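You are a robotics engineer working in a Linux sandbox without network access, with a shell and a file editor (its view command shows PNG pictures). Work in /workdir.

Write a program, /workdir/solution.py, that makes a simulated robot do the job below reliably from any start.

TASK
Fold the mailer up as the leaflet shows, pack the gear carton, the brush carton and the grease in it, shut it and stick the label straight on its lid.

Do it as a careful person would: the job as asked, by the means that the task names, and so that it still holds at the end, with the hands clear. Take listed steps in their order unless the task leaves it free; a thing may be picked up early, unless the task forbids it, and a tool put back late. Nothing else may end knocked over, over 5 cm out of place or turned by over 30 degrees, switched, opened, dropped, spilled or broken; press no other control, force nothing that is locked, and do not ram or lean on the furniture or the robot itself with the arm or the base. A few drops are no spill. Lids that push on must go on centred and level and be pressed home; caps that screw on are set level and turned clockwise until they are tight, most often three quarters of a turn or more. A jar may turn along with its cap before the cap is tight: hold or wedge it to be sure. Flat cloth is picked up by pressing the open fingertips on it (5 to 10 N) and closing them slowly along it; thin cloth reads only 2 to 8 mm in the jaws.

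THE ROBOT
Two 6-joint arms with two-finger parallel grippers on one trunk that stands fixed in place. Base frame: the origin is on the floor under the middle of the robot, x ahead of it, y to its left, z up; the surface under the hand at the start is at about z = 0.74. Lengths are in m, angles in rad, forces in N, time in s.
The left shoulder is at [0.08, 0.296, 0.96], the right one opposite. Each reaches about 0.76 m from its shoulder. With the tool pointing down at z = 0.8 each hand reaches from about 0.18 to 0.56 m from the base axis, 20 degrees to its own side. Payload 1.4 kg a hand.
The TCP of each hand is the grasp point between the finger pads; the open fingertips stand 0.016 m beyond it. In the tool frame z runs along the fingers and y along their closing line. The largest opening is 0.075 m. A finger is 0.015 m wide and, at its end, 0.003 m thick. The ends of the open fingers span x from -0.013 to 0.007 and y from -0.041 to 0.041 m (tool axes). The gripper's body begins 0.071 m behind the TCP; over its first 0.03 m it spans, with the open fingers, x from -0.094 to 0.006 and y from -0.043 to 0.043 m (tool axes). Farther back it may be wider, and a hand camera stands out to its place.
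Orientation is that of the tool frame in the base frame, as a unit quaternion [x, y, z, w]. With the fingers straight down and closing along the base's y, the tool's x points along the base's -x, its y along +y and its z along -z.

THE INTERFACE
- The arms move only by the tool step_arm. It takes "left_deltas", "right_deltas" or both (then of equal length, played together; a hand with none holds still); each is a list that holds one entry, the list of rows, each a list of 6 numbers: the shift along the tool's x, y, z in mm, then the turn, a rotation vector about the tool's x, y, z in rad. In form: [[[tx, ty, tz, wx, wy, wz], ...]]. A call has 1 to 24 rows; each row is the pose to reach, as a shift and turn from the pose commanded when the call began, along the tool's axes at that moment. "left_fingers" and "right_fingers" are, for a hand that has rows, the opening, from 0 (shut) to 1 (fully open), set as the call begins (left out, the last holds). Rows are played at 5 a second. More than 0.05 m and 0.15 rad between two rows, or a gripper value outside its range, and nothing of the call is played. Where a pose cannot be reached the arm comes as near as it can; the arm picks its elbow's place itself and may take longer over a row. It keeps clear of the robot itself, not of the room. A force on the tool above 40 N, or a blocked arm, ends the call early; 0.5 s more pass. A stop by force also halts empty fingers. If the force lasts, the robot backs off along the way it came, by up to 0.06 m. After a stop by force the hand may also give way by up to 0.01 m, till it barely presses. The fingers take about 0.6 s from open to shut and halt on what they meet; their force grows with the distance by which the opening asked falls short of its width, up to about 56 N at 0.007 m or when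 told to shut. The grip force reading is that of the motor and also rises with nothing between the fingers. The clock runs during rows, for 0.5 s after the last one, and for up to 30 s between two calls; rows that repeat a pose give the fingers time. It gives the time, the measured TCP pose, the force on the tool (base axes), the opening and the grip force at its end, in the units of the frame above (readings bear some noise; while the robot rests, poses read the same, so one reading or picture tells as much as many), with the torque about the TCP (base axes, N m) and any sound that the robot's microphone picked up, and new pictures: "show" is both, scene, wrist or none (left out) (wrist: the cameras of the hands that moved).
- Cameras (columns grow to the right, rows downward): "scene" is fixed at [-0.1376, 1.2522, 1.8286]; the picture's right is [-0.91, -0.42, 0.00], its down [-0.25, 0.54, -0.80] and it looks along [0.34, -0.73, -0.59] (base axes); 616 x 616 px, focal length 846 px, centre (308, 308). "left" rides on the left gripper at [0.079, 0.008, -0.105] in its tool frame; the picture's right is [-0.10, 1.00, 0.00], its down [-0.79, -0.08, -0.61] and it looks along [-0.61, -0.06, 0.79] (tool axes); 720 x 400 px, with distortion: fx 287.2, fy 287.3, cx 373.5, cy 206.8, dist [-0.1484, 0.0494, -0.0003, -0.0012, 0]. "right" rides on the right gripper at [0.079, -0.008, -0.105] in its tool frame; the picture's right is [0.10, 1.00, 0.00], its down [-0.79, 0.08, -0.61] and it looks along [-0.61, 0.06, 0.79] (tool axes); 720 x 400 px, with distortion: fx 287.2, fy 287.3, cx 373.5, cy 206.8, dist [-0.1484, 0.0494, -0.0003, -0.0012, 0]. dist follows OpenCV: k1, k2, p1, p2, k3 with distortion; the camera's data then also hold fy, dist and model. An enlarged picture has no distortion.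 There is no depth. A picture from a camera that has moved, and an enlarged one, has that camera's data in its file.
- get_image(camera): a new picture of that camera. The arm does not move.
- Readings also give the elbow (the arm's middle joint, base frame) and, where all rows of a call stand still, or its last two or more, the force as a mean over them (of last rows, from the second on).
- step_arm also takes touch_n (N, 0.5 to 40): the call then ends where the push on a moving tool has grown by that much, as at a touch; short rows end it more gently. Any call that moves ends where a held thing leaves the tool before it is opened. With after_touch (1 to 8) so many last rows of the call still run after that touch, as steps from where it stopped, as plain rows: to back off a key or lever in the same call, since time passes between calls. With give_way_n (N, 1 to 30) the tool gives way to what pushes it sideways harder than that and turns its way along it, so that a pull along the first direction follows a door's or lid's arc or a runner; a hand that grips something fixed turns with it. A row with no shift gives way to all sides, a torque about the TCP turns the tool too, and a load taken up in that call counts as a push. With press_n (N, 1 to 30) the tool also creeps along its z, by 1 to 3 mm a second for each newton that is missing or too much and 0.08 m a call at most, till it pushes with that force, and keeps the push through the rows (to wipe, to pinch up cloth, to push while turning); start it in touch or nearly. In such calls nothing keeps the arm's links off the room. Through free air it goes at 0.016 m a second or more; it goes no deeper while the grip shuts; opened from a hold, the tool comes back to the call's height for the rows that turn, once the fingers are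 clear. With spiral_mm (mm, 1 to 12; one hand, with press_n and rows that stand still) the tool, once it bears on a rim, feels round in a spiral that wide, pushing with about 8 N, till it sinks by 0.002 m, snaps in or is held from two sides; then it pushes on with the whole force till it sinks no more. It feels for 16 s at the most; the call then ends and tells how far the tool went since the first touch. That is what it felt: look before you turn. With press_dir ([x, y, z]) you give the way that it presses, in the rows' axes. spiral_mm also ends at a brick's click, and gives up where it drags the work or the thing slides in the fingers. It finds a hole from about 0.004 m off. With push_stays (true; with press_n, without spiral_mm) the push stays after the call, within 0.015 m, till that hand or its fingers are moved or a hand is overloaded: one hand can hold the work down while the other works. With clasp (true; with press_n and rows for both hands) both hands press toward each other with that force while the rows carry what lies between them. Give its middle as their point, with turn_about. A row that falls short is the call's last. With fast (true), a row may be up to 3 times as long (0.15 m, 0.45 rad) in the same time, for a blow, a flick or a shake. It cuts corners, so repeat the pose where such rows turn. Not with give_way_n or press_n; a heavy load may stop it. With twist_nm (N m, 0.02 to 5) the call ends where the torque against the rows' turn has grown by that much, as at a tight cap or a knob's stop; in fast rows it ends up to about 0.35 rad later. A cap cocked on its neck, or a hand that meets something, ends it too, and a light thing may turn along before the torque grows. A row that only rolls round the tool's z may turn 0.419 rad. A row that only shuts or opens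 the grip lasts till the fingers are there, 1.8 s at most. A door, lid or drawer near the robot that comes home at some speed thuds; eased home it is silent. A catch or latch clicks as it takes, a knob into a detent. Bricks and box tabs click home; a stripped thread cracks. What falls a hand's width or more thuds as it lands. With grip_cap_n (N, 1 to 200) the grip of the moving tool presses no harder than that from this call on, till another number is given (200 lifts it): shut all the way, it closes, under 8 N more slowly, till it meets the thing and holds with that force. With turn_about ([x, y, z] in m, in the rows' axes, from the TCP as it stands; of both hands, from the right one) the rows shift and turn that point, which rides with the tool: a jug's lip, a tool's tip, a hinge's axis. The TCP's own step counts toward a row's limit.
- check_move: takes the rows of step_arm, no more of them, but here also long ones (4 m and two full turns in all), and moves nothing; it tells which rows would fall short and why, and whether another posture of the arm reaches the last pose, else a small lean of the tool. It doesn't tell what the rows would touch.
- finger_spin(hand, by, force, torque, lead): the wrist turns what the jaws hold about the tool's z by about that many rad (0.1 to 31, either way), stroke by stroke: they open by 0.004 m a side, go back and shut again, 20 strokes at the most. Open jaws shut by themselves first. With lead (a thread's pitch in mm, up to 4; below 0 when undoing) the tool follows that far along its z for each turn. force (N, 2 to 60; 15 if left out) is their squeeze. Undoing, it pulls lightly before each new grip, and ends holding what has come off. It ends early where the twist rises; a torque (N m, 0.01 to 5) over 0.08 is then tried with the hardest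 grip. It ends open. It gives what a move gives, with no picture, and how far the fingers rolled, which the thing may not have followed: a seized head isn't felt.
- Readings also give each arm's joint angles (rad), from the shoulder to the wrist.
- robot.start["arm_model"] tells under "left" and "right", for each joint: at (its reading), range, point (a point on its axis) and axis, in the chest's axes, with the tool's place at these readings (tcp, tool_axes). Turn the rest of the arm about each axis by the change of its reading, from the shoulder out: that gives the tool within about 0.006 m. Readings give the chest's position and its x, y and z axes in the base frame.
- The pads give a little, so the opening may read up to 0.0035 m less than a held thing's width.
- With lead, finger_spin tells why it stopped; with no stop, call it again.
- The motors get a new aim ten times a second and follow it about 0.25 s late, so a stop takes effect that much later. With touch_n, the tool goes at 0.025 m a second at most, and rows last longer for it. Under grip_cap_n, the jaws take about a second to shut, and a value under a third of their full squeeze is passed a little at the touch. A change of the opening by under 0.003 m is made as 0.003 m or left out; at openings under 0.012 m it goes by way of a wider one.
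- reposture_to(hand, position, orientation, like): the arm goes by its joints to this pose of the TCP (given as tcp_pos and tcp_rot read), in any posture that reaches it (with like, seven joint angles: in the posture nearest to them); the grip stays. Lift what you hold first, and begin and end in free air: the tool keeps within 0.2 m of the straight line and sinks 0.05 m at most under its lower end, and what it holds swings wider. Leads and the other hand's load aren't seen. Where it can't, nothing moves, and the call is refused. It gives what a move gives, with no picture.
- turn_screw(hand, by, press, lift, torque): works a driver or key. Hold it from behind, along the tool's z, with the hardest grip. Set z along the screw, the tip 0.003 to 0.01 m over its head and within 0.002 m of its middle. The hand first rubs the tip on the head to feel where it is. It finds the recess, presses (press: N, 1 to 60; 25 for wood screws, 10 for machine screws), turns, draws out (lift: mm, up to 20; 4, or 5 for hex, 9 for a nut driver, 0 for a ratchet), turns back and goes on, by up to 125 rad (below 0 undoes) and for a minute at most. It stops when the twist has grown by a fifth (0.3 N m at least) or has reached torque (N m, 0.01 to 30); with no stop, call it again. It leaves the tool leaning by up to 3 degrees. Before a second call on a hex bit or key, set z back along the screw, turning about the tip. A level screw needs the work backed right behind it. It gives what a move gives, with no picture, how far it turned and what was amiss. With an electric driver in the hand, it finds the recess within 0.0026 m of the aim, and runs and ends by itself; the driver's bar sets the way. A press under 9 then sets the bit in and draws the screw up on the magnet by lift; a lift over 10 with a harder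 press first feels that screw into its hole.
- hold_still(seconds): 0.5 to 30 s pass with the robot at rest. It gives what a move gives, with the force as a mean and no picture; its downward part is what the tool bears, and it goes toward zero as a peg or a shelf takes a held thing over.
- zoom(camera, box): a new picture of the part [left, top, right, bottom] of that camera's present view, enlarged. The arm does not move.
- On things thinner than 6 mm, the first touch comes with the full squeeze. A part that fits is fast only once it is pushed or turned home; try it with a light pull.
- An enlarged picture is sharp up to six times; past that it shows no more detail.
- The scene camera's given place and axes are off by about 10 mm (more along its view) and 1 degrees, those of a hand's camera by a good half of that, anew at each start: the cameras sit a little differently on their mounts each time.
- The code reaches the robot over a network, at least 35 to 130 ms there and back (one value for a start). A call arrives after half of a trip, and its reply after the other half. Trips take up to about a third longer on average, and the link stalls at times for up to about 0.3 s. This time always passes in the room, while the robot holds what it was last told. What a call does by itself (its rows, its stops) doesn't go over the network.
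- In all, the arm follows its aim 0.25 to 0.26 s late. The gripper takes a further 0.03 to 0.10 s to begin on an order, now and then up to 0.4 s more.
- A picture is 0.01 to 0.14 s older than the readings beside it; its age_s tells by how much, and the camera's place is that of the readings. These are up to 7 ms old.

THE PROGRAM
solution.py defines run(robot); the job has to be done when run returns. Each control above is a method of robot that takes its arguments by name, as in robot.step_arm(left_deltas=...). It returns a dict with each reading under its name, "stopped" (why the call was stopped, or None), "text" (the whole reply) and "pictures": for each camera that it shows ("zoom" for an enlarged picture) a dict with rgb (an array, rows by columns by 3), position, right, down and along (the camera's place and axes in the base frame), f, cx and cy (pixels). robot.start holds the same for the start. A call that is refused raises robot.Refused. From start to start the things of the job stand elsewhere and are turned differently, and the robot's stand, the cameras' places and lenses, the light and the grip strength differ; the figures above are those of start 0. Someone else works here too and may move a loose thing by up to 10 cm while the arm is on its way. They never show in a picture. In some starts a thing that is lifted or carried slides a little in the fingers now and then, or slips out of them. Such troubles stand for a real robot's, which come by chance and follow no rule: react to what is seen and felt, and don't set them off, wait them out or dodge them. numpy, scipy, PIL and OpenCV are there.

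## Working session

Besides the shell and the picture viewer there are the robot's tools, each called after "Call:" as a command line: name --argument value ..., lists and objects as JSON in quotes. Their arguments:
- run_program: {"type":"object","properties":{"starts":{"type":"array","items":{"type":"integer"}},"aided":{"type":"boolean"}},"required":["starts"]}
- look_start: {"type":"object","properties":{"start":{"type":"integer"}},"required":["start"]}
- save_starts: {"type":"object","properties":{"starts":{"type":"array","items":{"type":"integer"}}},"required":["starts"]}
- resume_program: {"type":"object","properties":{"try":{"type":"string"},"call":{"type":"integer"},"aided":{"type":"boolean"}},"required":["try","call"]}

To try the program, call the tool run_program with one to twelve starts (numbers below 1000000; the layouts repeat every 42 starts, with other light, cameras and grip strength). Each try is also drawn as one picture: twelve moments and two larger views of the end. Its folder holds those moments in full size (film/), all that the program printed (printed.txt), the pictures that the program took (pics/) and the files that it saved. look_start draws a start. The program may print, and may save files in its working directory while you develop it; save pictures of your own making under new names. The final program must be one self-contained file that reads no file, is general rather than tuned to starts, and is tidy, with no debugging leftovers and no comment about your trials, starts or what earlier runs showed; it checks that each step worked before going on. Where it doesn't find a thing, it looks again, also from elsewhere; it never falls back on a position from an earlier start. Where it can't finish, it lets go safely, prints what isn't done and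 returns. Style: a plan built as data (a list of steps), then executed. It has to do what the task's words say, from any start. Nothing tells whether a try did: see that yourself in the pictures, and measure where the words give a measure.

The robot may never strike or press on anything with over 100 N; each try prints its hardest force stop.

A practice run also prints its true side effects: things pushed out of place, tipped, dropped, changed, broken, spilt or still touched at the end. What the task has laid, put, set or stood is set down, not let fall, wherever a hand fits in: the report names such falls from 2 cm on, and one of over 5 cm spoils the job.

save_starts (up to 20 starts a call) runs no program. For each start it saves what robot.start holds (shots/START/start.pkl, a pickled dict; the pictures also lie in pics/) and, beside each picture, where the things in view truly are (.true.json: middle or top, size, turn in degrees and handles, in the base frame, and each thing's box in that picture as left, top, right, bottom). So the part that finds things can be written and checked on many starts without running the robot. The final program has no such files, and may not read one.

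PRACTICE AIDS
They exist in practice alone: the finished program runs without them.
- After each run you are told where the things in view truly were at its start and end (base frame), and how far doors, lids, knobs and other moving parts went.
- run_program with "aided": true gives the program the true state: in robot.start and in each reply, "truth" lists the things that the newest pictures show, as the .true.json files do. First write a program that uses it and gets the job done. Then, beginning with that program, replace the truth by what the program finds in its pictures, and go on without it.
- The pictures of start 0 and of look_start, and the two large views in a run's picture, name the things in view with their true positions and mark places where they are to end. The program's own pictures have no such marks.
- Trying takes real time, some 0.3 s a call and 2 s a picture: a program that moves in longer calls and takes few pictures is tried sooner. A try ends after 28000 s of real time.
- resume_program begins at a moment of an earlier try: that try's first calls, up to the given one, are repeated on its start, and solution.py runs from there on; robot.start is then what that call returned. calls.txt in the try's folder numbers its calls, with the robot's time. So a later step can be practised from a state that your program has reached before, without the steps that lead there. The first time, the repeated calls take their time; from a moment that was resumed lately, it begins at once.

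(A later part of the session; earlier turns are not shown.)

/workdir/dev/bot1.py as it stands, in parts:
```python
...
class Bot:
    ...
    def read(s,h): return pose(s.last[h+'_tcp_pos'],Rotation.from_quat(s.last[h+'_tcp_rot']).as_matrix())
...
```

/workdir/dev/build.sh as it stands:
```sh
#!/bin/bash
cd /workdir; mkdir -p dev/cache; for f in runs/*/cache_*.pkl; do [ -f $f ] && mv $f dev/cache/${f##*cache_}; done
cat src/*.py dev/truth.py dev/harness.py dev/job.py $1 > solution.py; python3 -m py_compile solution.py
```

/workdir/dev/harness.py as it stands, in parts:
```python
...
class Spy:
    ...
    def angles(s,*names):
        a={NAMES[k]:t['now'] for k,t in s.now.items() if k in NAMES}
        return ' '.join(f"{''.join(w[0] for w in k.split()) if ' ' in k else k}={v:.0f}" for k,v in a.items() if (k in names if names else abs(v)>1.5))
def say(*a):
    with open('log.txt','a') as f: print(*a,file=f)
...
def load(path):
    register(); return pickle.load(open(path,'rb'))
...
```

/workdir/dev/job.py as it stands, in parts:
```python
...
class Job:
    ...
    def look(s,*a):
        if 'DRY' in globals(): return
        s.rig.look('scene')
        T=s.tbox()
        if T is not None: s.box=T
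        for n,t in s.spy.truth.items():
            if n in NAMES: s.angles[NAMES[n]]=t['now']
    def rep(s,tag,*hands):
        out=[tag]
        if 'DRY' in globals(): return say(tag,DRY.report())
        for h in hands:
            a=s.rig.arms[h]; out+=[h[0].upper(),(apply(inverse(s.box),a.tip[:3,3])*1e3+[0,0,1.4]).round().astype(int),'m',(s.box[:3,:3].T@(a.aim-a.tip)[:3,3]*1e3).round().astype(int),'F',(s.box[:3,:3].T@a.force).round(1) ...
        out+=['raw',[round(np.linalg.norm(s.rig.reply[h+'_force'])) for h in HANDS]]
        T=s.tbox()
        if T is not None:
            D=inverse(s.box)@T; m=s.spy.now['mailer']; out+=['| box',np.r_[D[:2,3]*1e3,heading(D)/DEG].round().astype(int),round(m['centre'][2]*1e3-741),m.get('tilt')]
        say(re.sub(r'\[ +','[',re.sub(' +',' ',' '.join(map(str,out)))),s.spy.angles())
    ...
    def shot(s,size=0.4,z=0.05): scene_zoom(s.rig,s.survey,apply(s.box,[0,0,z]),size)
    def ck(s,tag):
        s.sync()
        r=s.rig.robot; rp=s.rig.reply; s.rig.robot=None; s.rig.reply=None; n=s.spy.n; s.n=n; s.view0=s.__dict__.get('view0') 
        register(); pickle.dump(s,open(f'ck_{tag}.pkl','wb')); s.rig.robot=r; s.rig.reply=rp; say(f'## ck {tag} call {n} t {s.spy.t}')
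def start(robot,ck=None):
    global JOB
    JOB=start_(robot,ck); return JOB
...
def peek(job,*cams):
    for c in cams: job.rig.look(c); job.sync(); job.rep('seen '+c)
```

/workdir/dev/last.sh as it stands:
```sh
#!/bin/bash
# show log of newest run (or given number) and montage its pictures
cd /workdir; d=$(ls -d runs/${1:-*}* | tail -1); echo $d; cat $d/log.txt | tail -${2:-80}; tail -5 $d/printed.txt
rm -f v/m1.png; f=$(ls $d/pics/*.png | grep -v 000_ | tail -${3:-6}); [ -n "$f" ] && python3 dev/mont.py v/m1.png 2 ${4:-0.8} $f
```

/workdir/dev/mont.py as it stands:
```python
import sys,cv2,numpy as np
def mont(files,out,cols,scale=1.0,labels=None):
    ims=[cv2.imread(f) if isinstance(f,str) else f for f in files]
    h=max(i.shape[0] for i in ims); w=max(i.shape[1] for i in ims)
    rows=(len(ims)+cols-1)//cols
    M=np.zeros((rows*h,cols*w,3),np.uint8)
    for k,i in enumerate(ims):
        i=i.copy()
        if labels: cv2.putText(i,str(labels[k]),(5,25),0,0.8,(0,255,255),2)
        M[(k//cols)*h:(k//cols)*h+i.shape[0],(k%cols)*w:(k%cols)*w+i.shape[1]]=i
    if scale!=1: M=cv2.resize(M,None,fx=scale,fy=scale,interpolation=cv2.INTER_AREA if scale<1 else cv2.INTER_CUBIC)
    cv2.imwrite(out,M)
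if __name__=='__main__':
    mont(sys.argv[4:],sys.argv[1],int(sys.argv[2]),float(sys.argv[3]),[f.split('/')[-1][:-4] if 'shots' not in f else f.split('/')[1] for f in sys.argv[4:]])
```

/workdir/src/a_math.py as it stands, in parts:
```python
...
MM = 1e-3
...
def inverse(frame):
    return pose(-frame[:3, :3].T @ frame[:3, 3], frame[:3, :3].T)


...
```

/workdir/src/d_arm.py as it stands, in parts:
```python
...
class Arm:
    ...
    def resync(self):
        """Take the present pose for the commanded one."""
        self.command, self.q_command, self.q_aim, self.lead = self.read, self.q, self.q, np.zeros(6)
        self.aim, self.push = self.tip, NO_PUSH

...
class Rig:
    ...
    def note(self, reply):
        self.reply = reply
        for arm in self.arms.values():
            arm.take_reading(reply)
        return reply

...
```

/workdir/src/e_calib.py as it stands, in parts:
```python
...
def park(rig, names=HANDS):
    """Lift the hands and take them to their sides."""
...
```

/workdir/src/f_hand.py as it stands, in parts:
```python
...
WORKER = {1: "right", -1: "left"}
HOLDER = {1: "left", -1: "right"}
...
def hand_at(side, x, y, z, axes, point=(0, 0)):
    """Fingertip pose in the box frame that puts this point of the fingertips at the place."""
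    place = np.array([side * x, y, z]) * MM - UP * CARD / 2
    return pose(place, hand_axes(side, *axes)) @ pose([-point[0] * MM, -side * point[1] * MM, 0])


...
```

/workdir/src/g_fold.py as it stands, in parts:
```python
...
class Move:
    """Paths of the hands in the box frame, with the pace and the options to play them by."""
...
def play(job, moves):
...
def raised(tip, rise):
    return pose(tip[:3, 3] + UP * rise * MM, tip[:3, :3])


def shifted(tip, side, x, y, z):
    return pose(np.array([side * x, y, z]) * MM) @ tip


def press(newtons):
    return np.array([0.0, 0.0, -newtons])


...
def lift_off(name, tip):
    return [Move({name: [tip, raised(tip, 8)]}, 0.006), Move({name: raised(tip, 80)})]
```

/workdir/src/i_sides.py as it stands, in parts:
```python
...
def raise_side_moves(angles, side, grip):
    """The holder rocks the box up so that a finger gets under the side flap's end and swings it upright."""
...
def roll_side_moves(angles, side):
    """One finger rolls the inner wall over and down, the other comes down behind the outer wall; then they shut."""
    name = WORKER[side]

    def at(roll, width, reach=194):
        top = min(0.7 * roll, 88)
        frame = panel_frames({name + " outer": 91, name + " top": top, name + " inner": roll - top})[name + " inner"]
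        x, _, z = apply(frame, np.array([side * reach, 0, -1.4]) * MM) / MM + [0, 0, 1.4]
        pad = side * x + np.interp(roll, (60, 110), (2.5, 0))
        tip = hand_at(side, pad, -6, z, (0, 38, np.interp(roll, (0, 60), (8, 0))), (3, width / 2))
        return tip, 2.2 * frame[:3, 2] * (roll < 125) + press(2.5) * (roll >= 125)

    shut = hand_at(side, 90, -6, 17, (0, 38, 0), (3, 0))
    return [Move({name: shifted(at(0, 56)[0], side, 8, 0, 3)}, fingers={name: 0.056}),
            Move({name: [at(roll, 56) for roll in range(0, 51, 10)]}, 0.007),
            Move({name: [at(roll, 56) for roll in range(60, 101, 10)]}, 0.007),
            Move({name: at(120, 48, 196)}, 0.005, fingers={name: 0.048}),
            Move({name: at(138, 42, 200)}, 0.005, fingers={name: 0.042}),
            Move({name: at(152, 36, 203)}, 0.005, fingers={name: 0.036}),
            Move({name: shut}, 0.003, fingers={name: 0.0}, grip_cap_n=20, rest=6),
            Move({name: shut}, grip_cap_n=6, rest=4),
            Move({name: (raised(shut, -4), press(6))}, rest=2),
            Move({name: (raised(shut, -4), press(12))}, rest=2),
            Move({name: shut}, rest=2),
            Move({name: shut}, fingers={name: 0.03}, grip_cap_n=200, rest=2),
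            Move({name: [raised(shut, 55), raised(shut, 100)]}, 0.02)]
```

```bash
cd /workdir; dev/last.sh "" 40 3 0.8 | cut -c1-200
```

```text
runs/039_start25
. L [-134 -5 103] m [3 2 1] F [0.5 0.9 -0.9] w 56 raw [0, 7] | box [0 0 1] 1 0 rbe=76 li=4 rfe=78 lt=10 lo=79 lfe=87
. L [-89 -4 90] m [-3 0 0] F [1. 0.3 -1.8] w 56 raw [4, 7] | box [0 0 1] 0 0 rbe=76 li=13 lt=39 rfe=78 lo=90 lfe=90 lbe=90
. L [-80 -3 59] m [1 -1 -1] F [-0.1 0.3 -2.9] w 56 raw [3, 8] | box [0 0 1] 0 0 lt=60 rbe=76 li=42 lo=90 lfe=92 rfe=78 lbe=90
. L [-79 -2 46] m [3 -2 -3] F [-0.7 0.3 -3.2] w 48 raw [4, 7] | box [0 0 1] 0 0 lt=77 li=46 rbe=76 lo=87 lfe=89 rfe=78 lbe=89
. L [-76 -2 33] m [-2 -2 -2] F [-0.4 -0.2 -2.6] w 42 raw [3, 9] | box [0 0 1] 0 0 li=61 lt=75 lo=88 rbe=76 lfe=89 rfe=78 lbe=89
. L [-78 -3 23] m [-3 0 -1] F [-0.4 0.1 -2.5] w 36 raw [3, 8] | box [0 0 1] 0 0 li=74 lo=88 lfe=89 rbe=76 lt=75 rfe=78 lbe=89
. L [-91 -2 20] m [1 -1 -2] F [0.2 0.3 -0.7] w 9 raw [6, 10] | box [0 0 1] 0 0 li=111 lo=90 lfe=90 rbe=76 lt=69 lbe=90 rfe=78
. L [-90 -3 20] m [0 -1 -1] F [0.2 0.3 -0.8] w 9 raw [2, 8] | box [0 0 1] 0 0 li=111 lo=90 lfe=90 rbe=76 lt=69 lbe=90 rfe=78
. L [-90 -3 19] m [0 -1 -4] F [0.5 2. -9.4] w 9 raw [12, 8] | box [0 0 1] 0 0 li=111 lo=90 lfe=90 rbe=76 lt=69 lbe=90 rfe=78
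. L [-90 -3 18] m [-1 0 -4] F [0.5 1.9 -15.1] w 9 raw [15, 6] | box [0 0 1] 0 0 li=111 lo=90 lfe=90 rbe=76 lt=69 lbe=90 rfe=78
. L [-90 -3 21] m [0 -1 -2] F [0.2 0.4 -0.9] w 9 raw [3, 8] | box [0 0 0] 1 0 li=111 lo=90 lfe=90 rbe=76 lt=69 lbe=90 rfe=78
. L [-90 -3 20] m [-1 -1 -1] F [0.2 0.5 -1. ] w 30 raw [1, 8] | box [0 0 0] 1 0 lo=89 li=101 lfe=89 rbe=76 lt=65 lbe=89 rfe=78
. L [-88 -2 119] m [-2 -1 0] F [-0. 0.5 -0.2] w 30 raw [2, 7] | box [0 0 1] 1 0 rbe=76 rfe=78 li=65 lt=42 lfe=81
seen left raw [2, 7] | box [0 0 1] 1 0 rbe=76 rfe=78 li=65 lt=42 lfe=81
## ck left call 159 t 357.0
```

```bash
cd /workdir; python3 - <<'E'
import json,glob
seen={}
for f in glob.glob('shots/25/pics/*.true.json'):
    for t in json.load(open(f))['things']: seen[t['name']]=t
for n,t in seen.items():
    if 'left' in n or n in('mailer','mailer inside','mailer front wall','mailer back wall','mailer lid','mailer tuck flap') : print({k:v for k,v in t.items() if k!='box'})
E
cat runs/039_start25/calls.txt | tail -8 | cut -c1-250
```

```text
{'name': 'mailer', 'centre': [0.378, 0.029, 0.741], 'size': [0.186, 0.113, 0.003], 'yaw': -98.0, 'tilt': 0, 'foot_top_z': [0.74, 0.743]}
{'name': 'mailer inside', 'top': [0.382, 0.028, 0.743], 'size': [0.142, 0.086], 'yaw': -98.0}
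{'name': 'mailer left inner wall', 'centre': [0.405, 0.214, 0.741], 'handles': [[0.408, 0.234, 0.741]], 'moves': 'turns', 'axis': [0.99, -0.14, 0.0], 'pivot': [0.401, 0.185, 0.741], 'now': 0.0, 'shut_open': [90.0, 0.0]}
152 348.3 s step_arm
153 349.9 s step_arm
154 351.5 s step_arm
155 353.6 s step_arm
156 355.0 s step_arm
157 357.0 s step_arm
158 357.0 s get_image
159 357.1 s zoom
```

```bash
cd /workdir; python3 - <<'E'
import pickle,sys,types,numpy as np,runpy
G=runpy.run_path('solution.py'); G=G['run'].__globals__; 
import json,glob
seen={}
for k in (0,1,2):
  for f in glob.glob(f'shots/{k}/pics/*.true.json'):
    for t in json.load(open(f))['things']:
        if t['name'] in('mailer left wall top','mailer left outer wall','mailer left inner wall','mailer front wall'): seen[(k,t['name'])]=t
for n,t in seen.items(): print({k:v for k,v in t.items() if k not in('box','moves','shut_open')})
E
ls runs/039_start25 runs/039_start25/pics; cat runs/039_start25/pics/*left.true.json 2>/dev/null | head -c 1500
```

```text
{'name': 'mailer front wall', 'centre': [0.294, 0.025, 0.741], 'axis': [0.24, 0.97, 0.0], 'pivot': [0.322, 0.018, 0.741], 'now': 0.0}
{'name': 'mailer left inner wall', 'centre': [0.423, 0.185, 0.741], 'handles': [[0.428, 0.206, 0.741]], 'axis': [0.97, -0.24, 0.0], 'pivot': [0.416, 0.158, 0.741], 'now': 0.0}
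{'name': 'mailer left wall top', 'centre': [0.415, 0.155, 0.741], 'axis': [0.97, -0.24, 0.0], 'pivot': [0.414, 0.151, 0.741], 'now': 0.0}
{'name': 'mailer left inner wall', 'centre': [0.462, 0.108, 0.741], 'handles': [[0.472, 0.126, 0.741]], 'axis': [0.86, -0.51, 0.0], 'pivot': [0.447, 0.083, 0.741], 'now': 0.0}
{'name': 'mailer left wall top', 'centre': [0.445, 0.08, 0.741], 'axis': [0.86, -0.51, 0.0], 'pivot': [0.444, 0.077, 0.741], 'now': 0.0}
{'name': 'mailer left outer wall', 'centre': [0.429, 0.053, 0.741], 'axis': [0.86, -0.51, 0.0], 'pivot': [0.414, 0.028, 0.741], 'now': -0.0}
{'name': 'mailer front wall', 'centre': [0.293, -0.009, 0.741], 'axis': [0.51, 0.86, 0.0], 'pivot': [0.318, -0.024, 0.741], 'now': 0.0}
{'name': 'mailer front wall', 'centre': [0.283, -0.091, 0.741], 'axis': [0.56, 0.83, 0.0], 'pivot': [0.307, -0.107, 0.741], 'now': 0.0}
runs/039_start25:
calls.txt
ck_left.pkl
film
film.png
log.txt
pics
printed.txt
solution.py

runs/039_start25/pics:
193_left.json
193_left.png
206_left.json
206_left.png
207_zoom.json
207_zoom.png
```

View /workdir/v/m1.png

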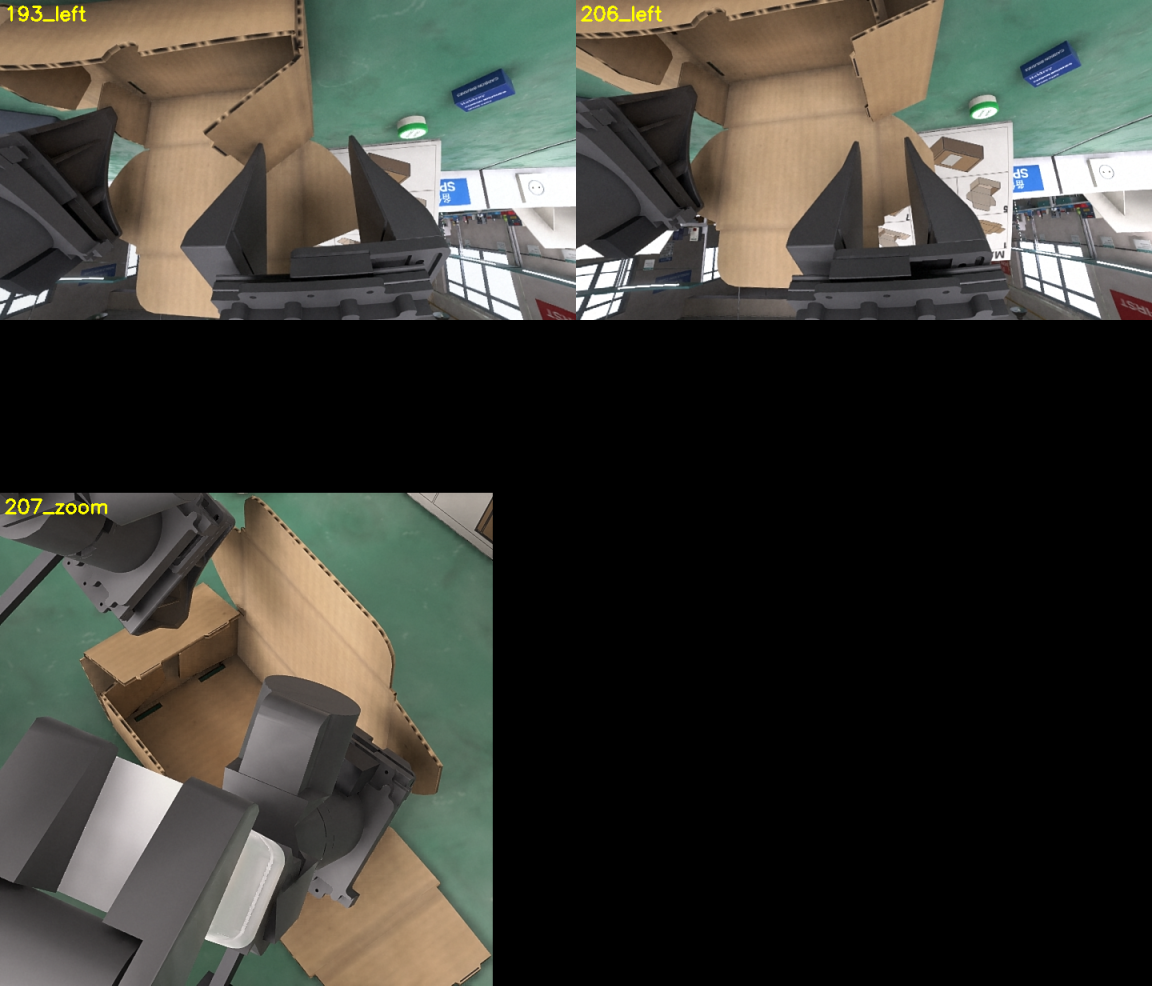

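```bash
cd /workdir; sed -i "s/'w',round(a.width\*1e3)\]/'w',round(a.width*1e3,1),round(s.rig.reply[h+'_gripper_force'])]/" dev/job.py
cat > dev/e1.py <<'E'

def ready(job,s): play(job,[Move({WORKER[s]:hand_at(s,210,-30,140,(0,10,15))})])
def run(robot):
    job=start(robot,'/workdir/runs/037_start25/ck_raised.pkl'); rig=job.rig; s=-1; H=HOLDER[s]; W=WORKER[s]
    mv=roll_side_moves(job.angles,s); play(job,mv[:2]); rig.look('left'); play(job,mv[2:6]); job.ck('down')
    def at(x,z): return hand_at(s,x,-6,z,(0,38,0),(3,0))
    for w in (28,22,18,15):
        play(job,[Move({W:(at(97-w/2,20),press(2))},0.003,fingers={W:w*MM},rest=3)])
    job.ck('near')
    for cap in (3,5,8,12):
        play(job,[Move({W:(at(90,20),press(2))},0.003,fingers={W:0},grip_cap_n=cap,rest=10)])
    play(job,[Move({W:(at(90,14),press(12))},0.003,rest=4),Move({W:(at(90,12),press(18))},0.003,rest=4)])
    play(job,mv[-3:])
E
dev/build.sh dev/e1.py && python3 dev/dry.py 25 1 2>&1 | tail -1
```

```text
dry ok: calls 19 pics 1 t 34
```

Call:
resume_program --try "runs/037_start25" --call 143 --aided true

```text
start 25: the program ran to its end; ended at 372 s after 20 calls; force stops 0; side effects: sp box right back ear is still touched; picture: runs/040_start25/film.png
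truly, at the start (base frame, m): mailer middle [0.378, 0.029, 0.741], turned -98.0 degrees; gear carton middle [0.332, 0.429, 0.75], turned 99.0 degrees; mailer inside top [0.382, 0.028, 0.743], turned -98.0 degrees; brush carton middle [0.478, 0.304, 0.749], turned 145.0 degrees; grease middle [0.57, 0.261, 0.75], turned 3.0 degrees; label middle [0.486, -0.283, 0.815], turned -114.0 degrees; label feeder middle [0.525, -0.3, 0.777], turned -114.0 degrees; mailer right inner wall middle [0.351, -0.156, 0.741], turned to 0.0 degrees (shut 90.0, open 0.0); mailer right wall top middle [0.356, -0.124, 0.741], turned to 0.0 degrees (shut 90.0, open 0.0); mailer right outer wall middle [0.361, -0.092, 0.741], turned to -0.0 degrees (shut 90.0, open 0.0); mailer right front ear middle [0.278, -0.072, 0.741], turned to -0.0 degrees (shut 90.0, open 0.0); mailer right back ear middle [0.445, -0.097, 0.741], turned to 0.0 degrees (shut 90.0, open 0.0); mailer left inner wall middle [0.405, 0.214, 0.741], turned to 0.0 degrees (shut 90.0, open 0.0); mailer right lid wing middle [0.532, -0.098, 0.741], turned to 0.0 degrees (shut 90.0, open 0.0)
truly, at the end (base frame, m): mailer middle [0.419, 0.016, 0.742], turned -86.0 degrees; gear carton middle [0.332, 0.429, 0.75], turned 99.0 degrees; mailer inside top [0.423, 0.016, 0.743], turned -86.0 degrees; brush carton middle [0.478, 0.304, 0.749], turned 145.0 degrees; grease middle [0.57, 0.261, 0.75], turned 3.0 degrees; label middle [0.485, -0.283, 0.815], turned -114.0 degrees; mailer right back ear middle [0.459, -0.078, 0.77], turned to 76.0 degrees (shut 90.0, open 0.0); mailer right front ear middle [0.39, -0.082, 0.772], turned to 77.8 degrees (shut 90.0, open 0.0); mailer right outer wall middle [0.428, -0.106,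 0.742], turned to 0.8 degrees (shut 90.0, open 0.0); mailer right wall top middle [0.43, -0.139, 0.742], turned to 0.5 degrees (shut 90.0, open 0.0); mailer left wall top middle [0.413, 0.106, 0.801], turned to 72.5 degrees (shut 90.0, open 0.0); mailer left lid wing middle [0.47, 0.123, 0.856], turned to 0.2 degrees (shut 90.0, open 0.0); mailer right lid wing middle [0.484, -0.083, 0.855], turned to 0.3 degrees (shut 90.0, open 0.0); mailer right inner wall middle [0.432, -0.17, 0.743], turned to 0.3 degrees (shut 90.0, open 0.0); mailer left inner wall middle [0.414, 0.102, 0.773], turned to 106.5 degrees (shut 90.0, open 0.0); mailer left outer wall middle [0.413, 0.109, 0.771], turned to 89.8 degrees (shut 90.0, open 0.0)
truly, parts that move: mailer right inner wall turns from 90 (shut) to 0 (open) degrees: 0 at the start, 0 to 0.3 on the way, 0.3 at the end; mailer right wall top turns from 90 (shut) to 0 (open) degrees: 0 at the start, 0 to 0.5 on the way, 0.5 at the end; mailer right outer wall turns from 90 (shut) to 0 (open) degrees: -0 at the start, -0 to 0.8 on the way, 0.8 at the end; mailer right front ear turns from 90 (shut) to 0 (open) degrees: -0 at the start, -0 to 77.9 on the way, 77.8 at the end; mailer right back ear turns from 90 (shut) to 0 (open) degrees: 0 at the start, 0 to 76.1 on the way, 76 at the end; mailer left inner wall turns from 90 (shut) to 0 (open) degrees: 0 at the start, 0 to 107.9 on the way, 106.5 at the end; mailer right lid wing turns from 90 (shut) to 0 (open) degrees: 0 at the start, 0 to 0.3 on the way, 0.3 at the end; mailer left wall top turns from 90 (shut) to 0 (open) degrees: 10.4 at the start, 10 to 74.3 on the way, 72.5 at the end
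```

```bash
cd /workdir; dev/last.sh "" 20 3 0.8 | cut -c1-200
```

```text
runs/040_start25
. L [-89 -4 90] m [-2 1 -1] F [1.3 0.8 -2.4] w 56.2 0 raw [4, 7] | box [0 0 1] 0 0 rbe=76 li=13 lt=39 rfe=78 lo=90 lfe=90 lbe=90
. L [-80 -4 59] m [1 0 -1] F [-0.2 0.4 -2.7] w 56.4 0 raw [3, 8] | box [0 0 1] 0 0 lt=58 rbe=76 li=45 lo=90 lfe=92 rfe=78 lbe=90
. L [-79 -3 45] m [3 0 -2] F [-0.7 0.1 -2.8] w 48.3 0 raw [3, 7] | box [0 0 1] 0 0 lt=74 li=50 rbe=76 lo=88 lfe=89 rfe=78 lbe=89
. L [-76 -2 31] m [-2 -1 0] F [-0.4 -0.6 -1.9] w 42.4 0 raw [3, 9] | box [0 0 1] 0 0 li=64 lt=74 lo=88 rbe=76 lfe=89 rfe=78 lbe=89
. L [-78 -4 23] m [-4 1 -1] F [-0.7 0.2 -2.5] w 36.7 0 raw [2, 7] | box [0 0 1] 0 0 li=74 lo=88 lfe=89 rbe=76 lt=74 rfe=78 lbe=89
## ck down call 150 t 344.4
. L [-82 -4 22] m [-1 1 0] F [-0.1 0.3 -2.4] w 28.1 1 raw [2, 9] | box [0 0 1] 0 0 li=84 lo=89 lfe=90 rbe=76 lt=74 rfe=78 lbe=89
. L [-85 -4 21] m [-1 1 1] F [-0.3 -0.6 -1.2] w 22.4 0 raw [1, 7] | box [0 0 1] 0 0 li=92 lo=89 lfe=89 rbe=76 lt=73 lbe=89 rfe=78
. L [-87 -5 20] m [-1 1 1] F [-0.4 -0.4 -1.1] w 16.7 0 raw [2, 8] | box [0 -1 1] 1 0 li=97 lo=89 lfe=89 rbe=76 lt=74 lbe=89 rfe=78
. L [-88 -5 20] m [-2 1 1] F [-0.7 -0.6 -0.7] w 14.3 3 raw [2, 7] | box [0 -1 1] 0 0 li=102 lo=89 lfe=90 rbe=76 lt=72 lbe=90 rfe=78
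## ck near call 154 t 350.0
. L [-88 -5 20] m [-2 1 1] F [-0.7 -0.5 -0.7] w 14.3 3 raw [3, 7] | box [0 -1 1] 0 0 li=102 lo=89 lfe=90 rbe=76 lt=72 lbe=90 rfe=78
. L [-90 -5 20] m [0 1 2] F [-0.4 -0.7 -0.7] w 8.9 20 raw [2, 6] | box [0 -1 1] 1 0 li=108 lo=90 lfe=90 rbe=76 lt=72 lbe=90 rfe=78
. L [-90 -5 20] m [0 1 2] F [-0.4 -0.7 -0.7] w 8.9 20 raw [2, 7] | box [0 -1 1] 1 0 li=108 lo=90 lfe=90 rbe=76 lt=72 lbe=90 rfe=78
. L [-90 -5 20] m [0 1 2] F [-0.4 -0.7 -0.7] w 8.9 20 raw [1, 7] | box [0 -1 1] 1 0 li=108 lo=90 lfe=90 rbe=76 lt=72 lbe=90 rfe=78
. L [-89 -6 19] m [-1 2 -3] F [0.3 2.2 -15.3] w 8.9 20 raw [16, 8] | box [0 -1 1] 0 0 li=108 lo=90 lfe=90 rbe=76 lt=72 lbe=90 rfe=78
. L [-90 -7 17] m [0 4 -3] F [0.6 2.9 -22.7] w 8.9 19 raw [24, 7] | box [0 -1 1] 0 0 li=107 lo=90 lfe=90 rbe=76 lt=73 lbe=90 rfe=78
. L [-90 -5 20] m [0 1 -1] F [0.3 1.2 -1.5] w 8.9 19 raw [2, 9] | box [0 -1 1] 1 0 li=107 lo=90 lfe=90 rbe=76 lt=73 lbe=90 rfe=78
. L [-90 -5 20] m [0 1 -1] F [0.3 1.3 -1.6] w 30.0 0 raw [1, 8] | box [0 -1 1] 1 0 li=106 lo=90 lfe=90 rbe=76 lt=72 lbe=90 rfe=78
. L [-91 -4 118] m [1 1 1] F [-0.1 -0.2 0.4] w 30.0 0 raw [1, 8] | box [0 -1 1] 1 0 rbe=76 rfe=78 lt=72 li=106 lo=90
```

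```bash
cd /workdir; tail -3 runs/040_start25/calls.txt; cat > dev/e1.py <<'E'

def ready(job,s): play(job,[Move({WORKER[s]:hand_at(s,210,-30,140,(0,10,15))})])
def run(robot):
    job=start(robot,'/workdir/runs/040_start25/ck_near.pkl'); rig=job.rig; s=-1; H=HOLDER[s]; W=WORKER[s]
    say(robot.start['text'][:700])
    rig.note(robot.start); rig.arms[W].resync()
    top=hand_at(s,88,-4,61,(60,10,0))
    play(job,[Move({W:raised(top,30)},fingers={W:0},grip_cap_n=200),Move({W:[raised(top,5),top]},0.005)])
    rig.look(W)
    for f in (5,10,15,20,25): play(job,[Move({W:(top,press(f))},rest=3)])
    play(job,lift_off(W,top)); job.ck('left'); peek(job,'left'); job.shot(0.3)
E
dev/build.sh dev/e1.py
```

```text
161 368.1 s step_arm
162 369.5 s step_arm
163 371.5 s step_arm
```

Call:
resume_program --try "runs/040_start25" --call 163 --aided true

```text
start 25: the program ran to its end; ended at 390 s after 12 calls; force stops 0; side effects: sp box right back ear is still touched; picture: runs/041_start25/film.png
truly, at the start (base frame, m): mailer middle [0.378, 0.029, 0.741], turned -98.0 degrees; gear carton middle [0.332, 0.429, 0.75], turned 99.0 degrees; mailer inside top [0.382, 0.028, 0.743], turned -98.0 degrees; brush carton middle [0.478, 0.304, 0.749], turned 145.0 degrees; grease middle [0.57, 0.261, 0.75], turned 3.0 degrees; label middle [0.486, -0.283, 0.815], turned -114.0 degrees; label feeder middle [0.525, -0.3, 0.777], turned -114.0 degrees; mailer right inner wall middle [0.351, -0.156, 0.741], turned to 0.0 degrees (shut 90.0, open 0.0); mailer right wall top middle [0.356, -0.124, 0.741], turned to 0.0 degrees (shut 90.0, open 0.0); mailer right outer wall middle [0.361, -0.092, 0.741], turned to -0.0 degrees (shut 90.0, open 0.0);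 mailer right front ear middle [0.278, -0.072, 0.741], turned to -0.0 degrees (shut 90.0, open 0.0); mailer right back ear middle [0.445, -0.097, 0.741], turned to 0.0 degrees (shut 90.0, open 0.0); mailer left inner wall middle [0.405, 0.214, 0.741], turned to 0.0 degrees (shut 90.0, open 0.0); mailer right lid wing middle [0.532, -0.098, 0.741], turned to 0.0 degrees (shut 90.0, open 0.0)
truly, at the end (base frame, m): mailer middle [0.425, 0.019, 0.742], turned -89.0 degrees; gear carton middle [0.332, 0.429, 0.75], turned 99.0 degrees; mailer inside top [0.429, 0.019, 0.743], turned -89.0 degrees; brush carton middle [0.478, 0.304, 0.749], turned 145.0 degrees; grease middle [0.57, 0.261, 0.75], turned 3.0 degrees; label middle [0.485, -0.283, 0.815], turned -114.0 degrees; mailer right back ear middle [0.459, -0.078, 0.77], turned to 72.7 degrees (shut 90.0, open 0.0); mailer right front ear middle [0.393, -0.076, 0.77], turned to 77.8 degrees (shut 90.0, open 0.0); mailer right outer wall middle [0.426, -0.103, 0.742], turned to 0.7 degrees (shut 90.0, open 0.0); mailer right wall top middle [0.426, -0.136, 0.742], turned to 0.5 degrees (shut 90.0, open 0.0); mailer right lid wing middle [0.485, -0.083, 0.855], turned to 0.3 degrees (shut 90.0, open 0.0); mailer left lid wing middle [0.483, 0.123, 0.855], turned to 0.2 degrees (shut 90.0, open 0.0); mailer right inner wall middle [0.427, -0.167, 0.743], turned to 0.3 degrees (shut 90.0, open 0.0); mailer left wall top middle [0.424, 0.109, 0.799], turned to 93.7 degrees (shut 90.0, open 0.0); mailer back wall middle [0.482, 0.02, 0.771], turned to 88.3 degrees (shut 90.0, open 0.0); mailer tuck flap middle [0.487, 0.02, 0.935], turned to -0.5 degrees (shut 90.0, open 0.0)
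truly, parts that move: mailer right inner wall turns from 90 (shut) to 0 (open) degrees: 0 at the start, 0 to 0.3 on the way, 0.3 at the end; mailer right wall top turns from 90 (shut) to 0 (open) degrees: 0 at the start, 0 to 0.5 on the way, 0.5 at the end; mailer right outer wall turns from 90 (shut) to 0 (open) degrees: -0 at the start, -0 to 0.8 on the way, 0.7 at the end; mailer right front ear turns from 90 (shut) to 0 (open) degrees: -0 at the start, -0 to 77.9 on the way, 77.8 at the end; mailer right back ear turns from 90 (shut) to 0 (open) degrees: 0 at the start, 0 to 76.1 on the way, 72.7 at the end; mailer left inner wall turns from 90 (shut) to 0 (open) degrees: 0 at the start, 0 to 107.9 on the way, 85.6 at the end; mailer right lid wing turns from 90 (shut) to 0 (open) degrees: 0 at the start, 0 to 0.3 on the way, 0.3 at the end; mailer left wall top turns from 90 (shut) to 0 (open) degrees: 10.4 at the start, 10 to 94.9 on the way, 93.7 at the end
```

```bash
cd /workdir; dev/last.sh "" 16 3 0.8 | cut -c1-200; head -5 runs/041*/log.txt
```

```text
runs/041_start25
right_joint angles: [0.543, 0.574, 0.0, 2.154, -0.269, 1.738, 0.126]
right_elbow: [0.2, -0.2159, 1.182]
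left joints allow a turn about the tool's z of: [2.793, -1.396]
chest position: [-0
. L [-86 -4 94] m [-2 0 -3] F [-0. 0.3 -1.3] w 0.0 42 raw [9, 7] | box [-2 3 -1] 1 0 rbe=74 rfe=78 lt=72 li=106 lo=90 lfe=90 lbe=90
. L [-83 2 70] m [-5 -6 -9] F [-0. 0.1 -3.6] w 0.0 41 raw [3, 7] | box [-2 4 -2] 1 0 lt=72 rbe=73 rfe=78 li=106 lo=90 lfe=90 lbe=90
. L [-82 6 69] m [-6 -10 -8] F [-0. -0.4 -7.4] w 0.0 42 raw [7, 7] | box [-2 4 -2] 1 0 lt=72 rbe=73 rfe=78 li=106 lo=90 lfe=90 lbe=90
. L [-83 6 62] m [-5 -10 -1] F [-0.3 -0.8 -9.6] w 0.0 41 raw [8, 8] | box [-3 5 -2] 0 0 lt=77 rbe=73 li=102 rfe=78 lo=90 lfe=90 lbe=90
   >> 160 heard: click, click
. L [-83 5 61] m [-5 -9 0] F [-0.2 -0.6 -14.4] w 0.0 41 raw [13, 7] | box [-3 5 -2] 0 0 lt=80 rbe=73 li=99 rfe=78 lo=90 lfe=90 lbe=90
. L [-83 5 60] m [-5 -9 1] F [-0.3 -0.7 -18.8] w 0.0 42 raw [18, 6] | box [-3 5 -2] 0 0 lt=86 rbe=73 rfe=78 li=94 lo=90 lfe=90 lbe=90
. L [-85 4 57] m [-3 -8 4] F [-0.3 -1. -22.6] w 0.0 41 raw [22, 7] | box [-3 5 -2] 0 0 lt=95 rbe=73 rfe=78 li=86 lo=90 lfe=90 lbe=90
. L [-87 -3 69] m [-1 -1 0] F [0.3 0.1 -0.5] w 0.0 41 raw [1, 8] | box [-3 5 -2] 1 0 lt=94 rbe=73 rfe=78 li=86 lo=90 lfe=90 lbe=90
. L [-87 -2 143] m [-1 -2 -2] F [0.3 0.2 -1.2] w 0.0 42 raw [1, 8] | box [-3 5 -2] 1 0 rbe=73 rfe=78 lt=94 back=88
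## ck left call 164 t 389.3
seen left raw [1, 8] | box [-3 5 -2] 1 0 rbe=73 rfe=78 lt=94 back=88
t: 371.5
left_tcp_pos: [0.3985, 0.1006, 0.8763]
left_tcp_rot: [-0.031, 0.944, -0.021, 0.328]
left_force: [-1.4, -0.4, -0.8]
left_torque: [-0.01, 0.0, -0.01]
```

```bash
cd /workdir; python3 - <<'E'
s=open('src/i_sides.py').read()
i=s.index('    shut = hand_at(side, 90, -6, 17')
s=s[:i]+'''    def astride(width, z):
        return hand_at(side, 96.5 - width / 2, -6, z, (0, 38, 0), (3, 0)), press(1.5)

    shut = astride(13, 14)[0]
    return [Move({name: shifted(at(0, 56)[0], side, 8, 0, 3)}, fingers={name: 0.056}),
            Move({name: [at(roll, 56) for roll in range(0, 51, 10)]}, 0.007),
            Move({name: [at(roll, 56) for roll in range(60, 101, 10)]}, 0.007),
            Move({name: at(120, 48, 196)}, 0.005, fingers={name: 0.048}),
            Move({name: at(138, 42, 200)}, 0.005, fingers={name: 0.042}),
            Move({name: at(152, 36, 205)}, 0.005, fingers={name: 0.036}),
            Move({name: astride(27, 15)}, 0.003, fingers={name: 0.027}),
            Move({name: astride(19, 14)}, 0.003, fingers={name: 0.019}),
            Move({name: astride(14, 14)}, 0.003, fingers={name: 0.014}),
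            Move({name: astride(13, 14)}, fingers={name: 0.0}, grip_cap_n=20, rest=5),
            Move({name: shut}, fingers={name: 0.03}, grip_cap_n=200, rest=2),
            Move({name: [raised(shut, 55), raised(shut, 100)]}, 0.02)]


def click_moves(side):
    """Press the rolled wall's top till its tabs are home."""
    name, top = WORKER[side], hand_at(side, 87.5, -12, 60, (-90, 0, 8))
    return [Move({name: raised(top, 45)}, fingers={name: 0.02}),
            Move({name: [raised(top, 8), top, (top, press(20))]}, 0.006, rest=4)] + lift_off(name, top)


def side_grip(side):
    return hand_at(side, -90, -6, 30, (0, 38, 0), (3, 0))


def take_side_moves(side):
    """Pinch the finished side wall."""
    name, grip = HOLDER[side], side_grip(side)
    return [Move({name: [raised(grip, 90), raised(grip, 40)]}, fingers={name: 0.03}, grip_cap_n=200),
            Move({name: grip}, 0.012), Move({name: grip}, fingers={name: 0.0}, rest=4),
            Move({name: (grip, press(8))})]


def let_go_moves(name, grip):
    return [Move({name: grip}), Move({name: grip}, fingers={name: 0.028}, rest=2),
            Move({name: [raised(grip, 35), raised(grip, 90)]}, 0.02)]
'''
open('src/i_sides.py','w').write(s)
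E
cat > dev/e1.py <<'E'

def ready(job,s): play(job,[Move({WORKER[s]:hand_at(s,190,-40,140,(0,20,15))})])
def aim(job,h): return inverse(job.box)@job.rig.arms[h].aim
def run(robot):
    job=start(robot,'/workdir/runs/041_start25/ck_left.pkl'); rig=job.rig; s=1; H=HOLDER[s]; W=WORKER[s]
    play(job,let_go_moves(W,aim(job,W))); ready(job,1); ready(job,-1); job.look(); job.rep('free')
    job.angles.update({'left outer':90,'left top':90,'left inner':90,'front':90,'back':89})
    play(job,take_side_moves(s)); job.ck('taken')
    play(job,raise_side_moves(job.angles,s,side_grip(s))); job.angles['right outer']=91; rig.look(W); job.ck('raised')
    play(job,roll_side_moves(job.angles,s)); job.angles.update({'right top':90,'right inner':90})
    play(job,click_moves(s)); ready(job,s); play(job,let_go_moves(H,side_grip(s))); park(rig); job.look(); job.shot(0.3); job.ck('sides')
E
dev/build.sh dev/e1.py && python3 dev/dry.py 25 1 2>&1 | tail -42 | cut -c1-150
```

```text
. R:right wing=5
. R:right front ear=9 R:right back ear=10 R:right wing=9
. 
. 
. L:tuck=4
free 
. 
. L:left top=10 L:left inner=10
. L:left front ear=-1 L:left back ear=4 L:left outer=-1 L:left top=-1 L:left inner=-1
. L:left front ear=-1 L:left back ear=4 L:left outer=-1 L:left top=-1 L:left inner=-1
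## ck taken call 173 t 15.300000000000002
. 
. L:left front ear=-1 L:left back ear=4 L:left outer=-1 L:left top=-1 L:left inner=-1
. 
. L:left front ear=-1 L:left back ear=4 L:left outer=-1 L:left top=-1 L:left inner=-1
. 
## ck raised call 179 t 27.60000000000001
. R:right inner=1
. R:right inner=-1
. 
. R:right front ear=-1 R:right back ear=8 R:right outer=6 R:right top=7 R:right inner=7
. R:right front ear=-1 R:right back ear=7 R:right outer=4 R:right top=4 R:right inner=4
. R:front=9 R:right front ear=-1 R:right back ear=5 R:right outer=3 R:right top=3 R:right inner=3
. R:front=7 R:right front ear=-1 R:right back ear=6 R:right outer=1 R:right top=2 R:right inner=2
. R:floor=9 R:front=7 R:right front ear=-1 R:right back ear=5 R:right outer=0 R:right top=1 R:right inner=1
. R:floor=9 R:front=7 R:right front ear=-1 R:right back ear=5 R:right outer=2 R:right top=3 R:right inner=-1
. R:floor=9 R:front=6 R:right front ear=-1 R:right back ear=9 R:right outer=-1 R:right top=-0 R:right inner=-1
. R:floor=9 R:front=7 R:right front ear=3 R:right back ear=4 R:right inner=-1
. R:right front ear=3 R:right back ear=6 R:right inner=-1
. joint r=11 arms=12
. joint r=11 arms=22 R:right front ear=5 R:right outer=-1 R:right top=-1 R:right inner=-1
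. joint r=11 R:right front ear=5 R:right outer=-1 R:right top=-1 R:right inner=-1
. joint r=11 arms=22
. joint r=24
. L:left front ear=-1 L:left back ear=4 L:left outer=-1 L:left top=-1 L:left inner=-1
. L:left outer=9 L:left top=9 L:left inner=9
. L:left outer=9 L:left top=9 L:left inner=9
## ck sides call 201 t 67.10000000000002

dry ok: calls 35 pics 2 t 67
```

```bash
cd /workdir; sed -i 's/hand_at(side, 87.5, -12, 60, (-90, 0, 8))/hand_at(side, 87.5, -18, 60, (-55, 15, 0), (2, 0))/; s/return \[Move({name: raised(top, 45)}, fingers={name: 0.02}),/return [Move({name: raised(top, 45)}, fingers={name: 0.0}),/' src/i_sides.py; sed -i 's/(0,20,15))})\])/(0,30,15))})])/' dev/e1.py; dev/build.sh dev/e1.py && python3 dev/dry.py 25 1 2>&1 | tail -12 | cut -c1-150
```

```text
. R:right front ear=3 R:right back ear=6 R:right inner=-1
. arms=15
. arms=17 R:right wing=10 R:right outer=1 R:right top=-1 R:right inner=-1
. R:right outer=1 R:right top=-1 R:right inner=-1 R:right wing=10
. joint r=21 arms=15
. 
. L:left front ear=-1 L:left back ear=4 L:left outer=-1 L:left top=-1 L:left inner=-1
. L:left outer=9 L:left top=9 L:left inner=9
. L:left outer=9 L:left top=9 L:left inner=9
## ck sides call 201 t 64.70000000000002

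dry ok: calls 35 pics 2 t 65
```

```bash
cd /workdir; sed -i 's/    play(job,click_moves(s)); ready(job,s); play(job,let_go_moves(H,side_grip(s))); park(rig)/    play(job,let_go_moves(H,side_grip(s))); ready(job,-s); play(job,click_moves(s)); ready(job,s); park(rig)/' dev/e1.py; dev/build.sh dev/e1.py && python3 dev/dry.py 25 1 2>&1 | tail -9 | cut -c1-150
```

```text
. 
. 
. R:right wing=10 R:right outer=1 R:right top=-1 R:right inner=-1
. R:right outer=1 R:right top=-1 R:right inner=-1 R:right wing=10
. joint r=21
. 
## ck sides call 202 t 65.80000000000001

dry ok: calls 36 pics 2 t 66
```

Call:
resume_program --try "runs/041_start25" --call 164 --aided true

```text
start 25: the program crashed; ended at 417 s after 24 calls; force stops 0; side effects: sp box is still touched; sp box right side is still touched; sp box right inner is still touched; sp box left side is still touched; sp box left inner is still touched; picture: runs/042_start25/film.png
truly, at the start (base frame, m): mailer middle [0.378, 0.029, 0.741], turned -98.0 degrees; gear carton middle [0.332, 0.429, 0.75], turned 99.0 degrees; mailer inside top [0.382, 0.028, 0.743], turned -98.0 degrees; brush carton middle [0.478, 0.304, 0.749], turned 145.0 degrees; grease middle [0.57, 0.261, 0.75], turned 3.0 degrees; label middle [0.486, -0.283, 0.815], turned -114.0 degrees; label feeder middle [0.525, -0.3, 0.777], turned -114.0 degrees; mailer right inner wall middle [0.351, -0.156, 0.741], turned to 0.0 degrees (shut 90.0, open 0.0); mailer right wall top middle [0.356, -0.124, 0.741], turned to 0.0 degrees (shut 90.0, open 0.0); mailer right outer wall middle [0.361, -0.092, 0.741], turned to -0.0 degrees (shut 90.0, open 0.0); mailer right front ear middle [0.278, -0.072, 0.741], turned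 to -0.0 degrees (shut 90.0, open 0.0); mailer right back ear middle [0.445, -0.097, 0.741], turned to 0.0 degrees (shut 90.0, open 0.0); mailer left inner wall middle [0.405, 0.214, 0.741], turned to 0.0 degrees (shut 90.0, open 0.0); mailer right lid wing middle [0.532, -0.098, 0.741], turned to 0.0 degrees (shut 90.0, open 0.0)
truly, at the end (base frame, m): mailer middle [0.433, 0.01, 0.743], turned -90.0 degrees; brush carton middle [0.478, 0.304, 0.749], turned 145.0 degrees; grease middle [0.57, 0.261, 0.75], turned 3.0 degrees; label middle [0.485, -0.283, 0.815], turned -114.0 degrees; mailer right front ear middle [0.399, -0.08, 0.772], turned to 89.4 degrees (shut 90.0, open 0.0); mailer left outer wall middle [0.432, 0.103, 0.772], turned to 90.2 degrees (shut 90.0, open 0.0); mailer right inner wall middle [0.433, -0.072, 0.774], turned to 93.3 degrees (shut 90.0, open 0.0); mailer left inner wall middle [0.432, 0.097, 0.774], turned to 106.4 degrees (shut 90.0, open 0.0); mailer right outer wall middle [0.434, -0.084, 0.771], turned to 89.0 degrees (shut 90.0, open 0.0); mailer left front ear middle [0.398, 0.1, 0.773], turned to 89.7 degrees (shut 90.0, open 0.0); mailer right wall top middle [0.433, -0.081, 0.801], turned to 75.9 degrees (shut 90.0, open 0.0); mailer left wall top middle [0.432, 0.1, 0.802], turned to 73.9 degrees (shut 90.0, open 0.0); mailer left back ear middle [0.467, 0.101, 0.773], turned to 89.7 degrees (shut 90.0, open 0.0); mailer right back ear middle [0.468, -0.08, 0.772], turned to 89.4 degrees (shut 90.0, open 0.0); mailer front wall middle [0.374, 0.01, 0.771], turned to 84.4 degrees (shut 90.0, open 0.0); mailer back wall middle [0.492, 0.011, 0.772], turned to 85.0 degrees (shut 90.0, open 0.0)
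truly, parts that move: mailer right inner wall turns from 90 (shut) to 0 (open) degrees: 0 at the start, 0 to 93.3 on the way, 93.3 at the end; mailer right wall top turns from 90 (shut) to 0 (open) degrees: 0 at the start, 0 to 91.5 on the way, 75.9 at the end; mailer right outer wall turns from 90 (shut) to 0 (open) degrees: -0 at the start, -0 to 90.4 on the way, 89 at the end; mailer right front ear turns from 90 (shut) to 0 (open) degrees: -0 at the start, -0 to 90.1 on the way, 89.4 at the end; mailer right back ear turns from 90 (shut) to 0 (open) degrees: 0 at the start, 0 to 90 on the way, 89.4 at the end; mailer left inner wall turns from 90 (shut) to 0 (open) degrees: 0 at the start, 0 to 107.4 on the way, 106.4 at the end; mailer right lid wing turns from 90 (shut) to 0 (open) degrees: 0 at the start, 0 to 0.3 on the way, 0.3 at the end; mailer left wall top turns from 90 (shut) to 0 (open) degrees: 72.5 at the start, 72.5 to 74.1 on the way, 73.9 at the end
Traceback (most recent call last):
  File "solution.py", line 1229, in run
    play(job,roll_side_moves(job.angles,s)); job.angles.update({'right top':90,'right inner':90})
    ~~~~^^^^^^^^^^^^^^^^^^^^^^^^^^^^^^^^^^^
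  File "solution.py", line 820, in play
    go(job, move.paths, move.pace, move.fingers, **move.options)
    ~~^^^^^^^^^^^^^^^^^^^^^^^^^^^^^^^^^^^^^^^^^^^^^^^^^^^^^^^^^^
  File "solution.py", line 815, in go
    return job.rig.move({name: to_world(job, path) for name, path in paths.items()}, pace, fingers, **options)
           ~~~~~~~~~~~~^^^^^^^^^^^^^^^^^^^^^^^^^^^^^^^^^^^^^^^^^^^^^^^^^^^^^^^^^^^^^^^^^^^^^^^^^^^^^^^^^^^^^^^
  File "solution.py", line 618, in move
    raise Failed(reply["stopped"] or "a hand fell short of its path")
<run_path>.Failed: stopped in row 3 (right hand): the held thing left the tool; the commanded pose is now the measured one
```

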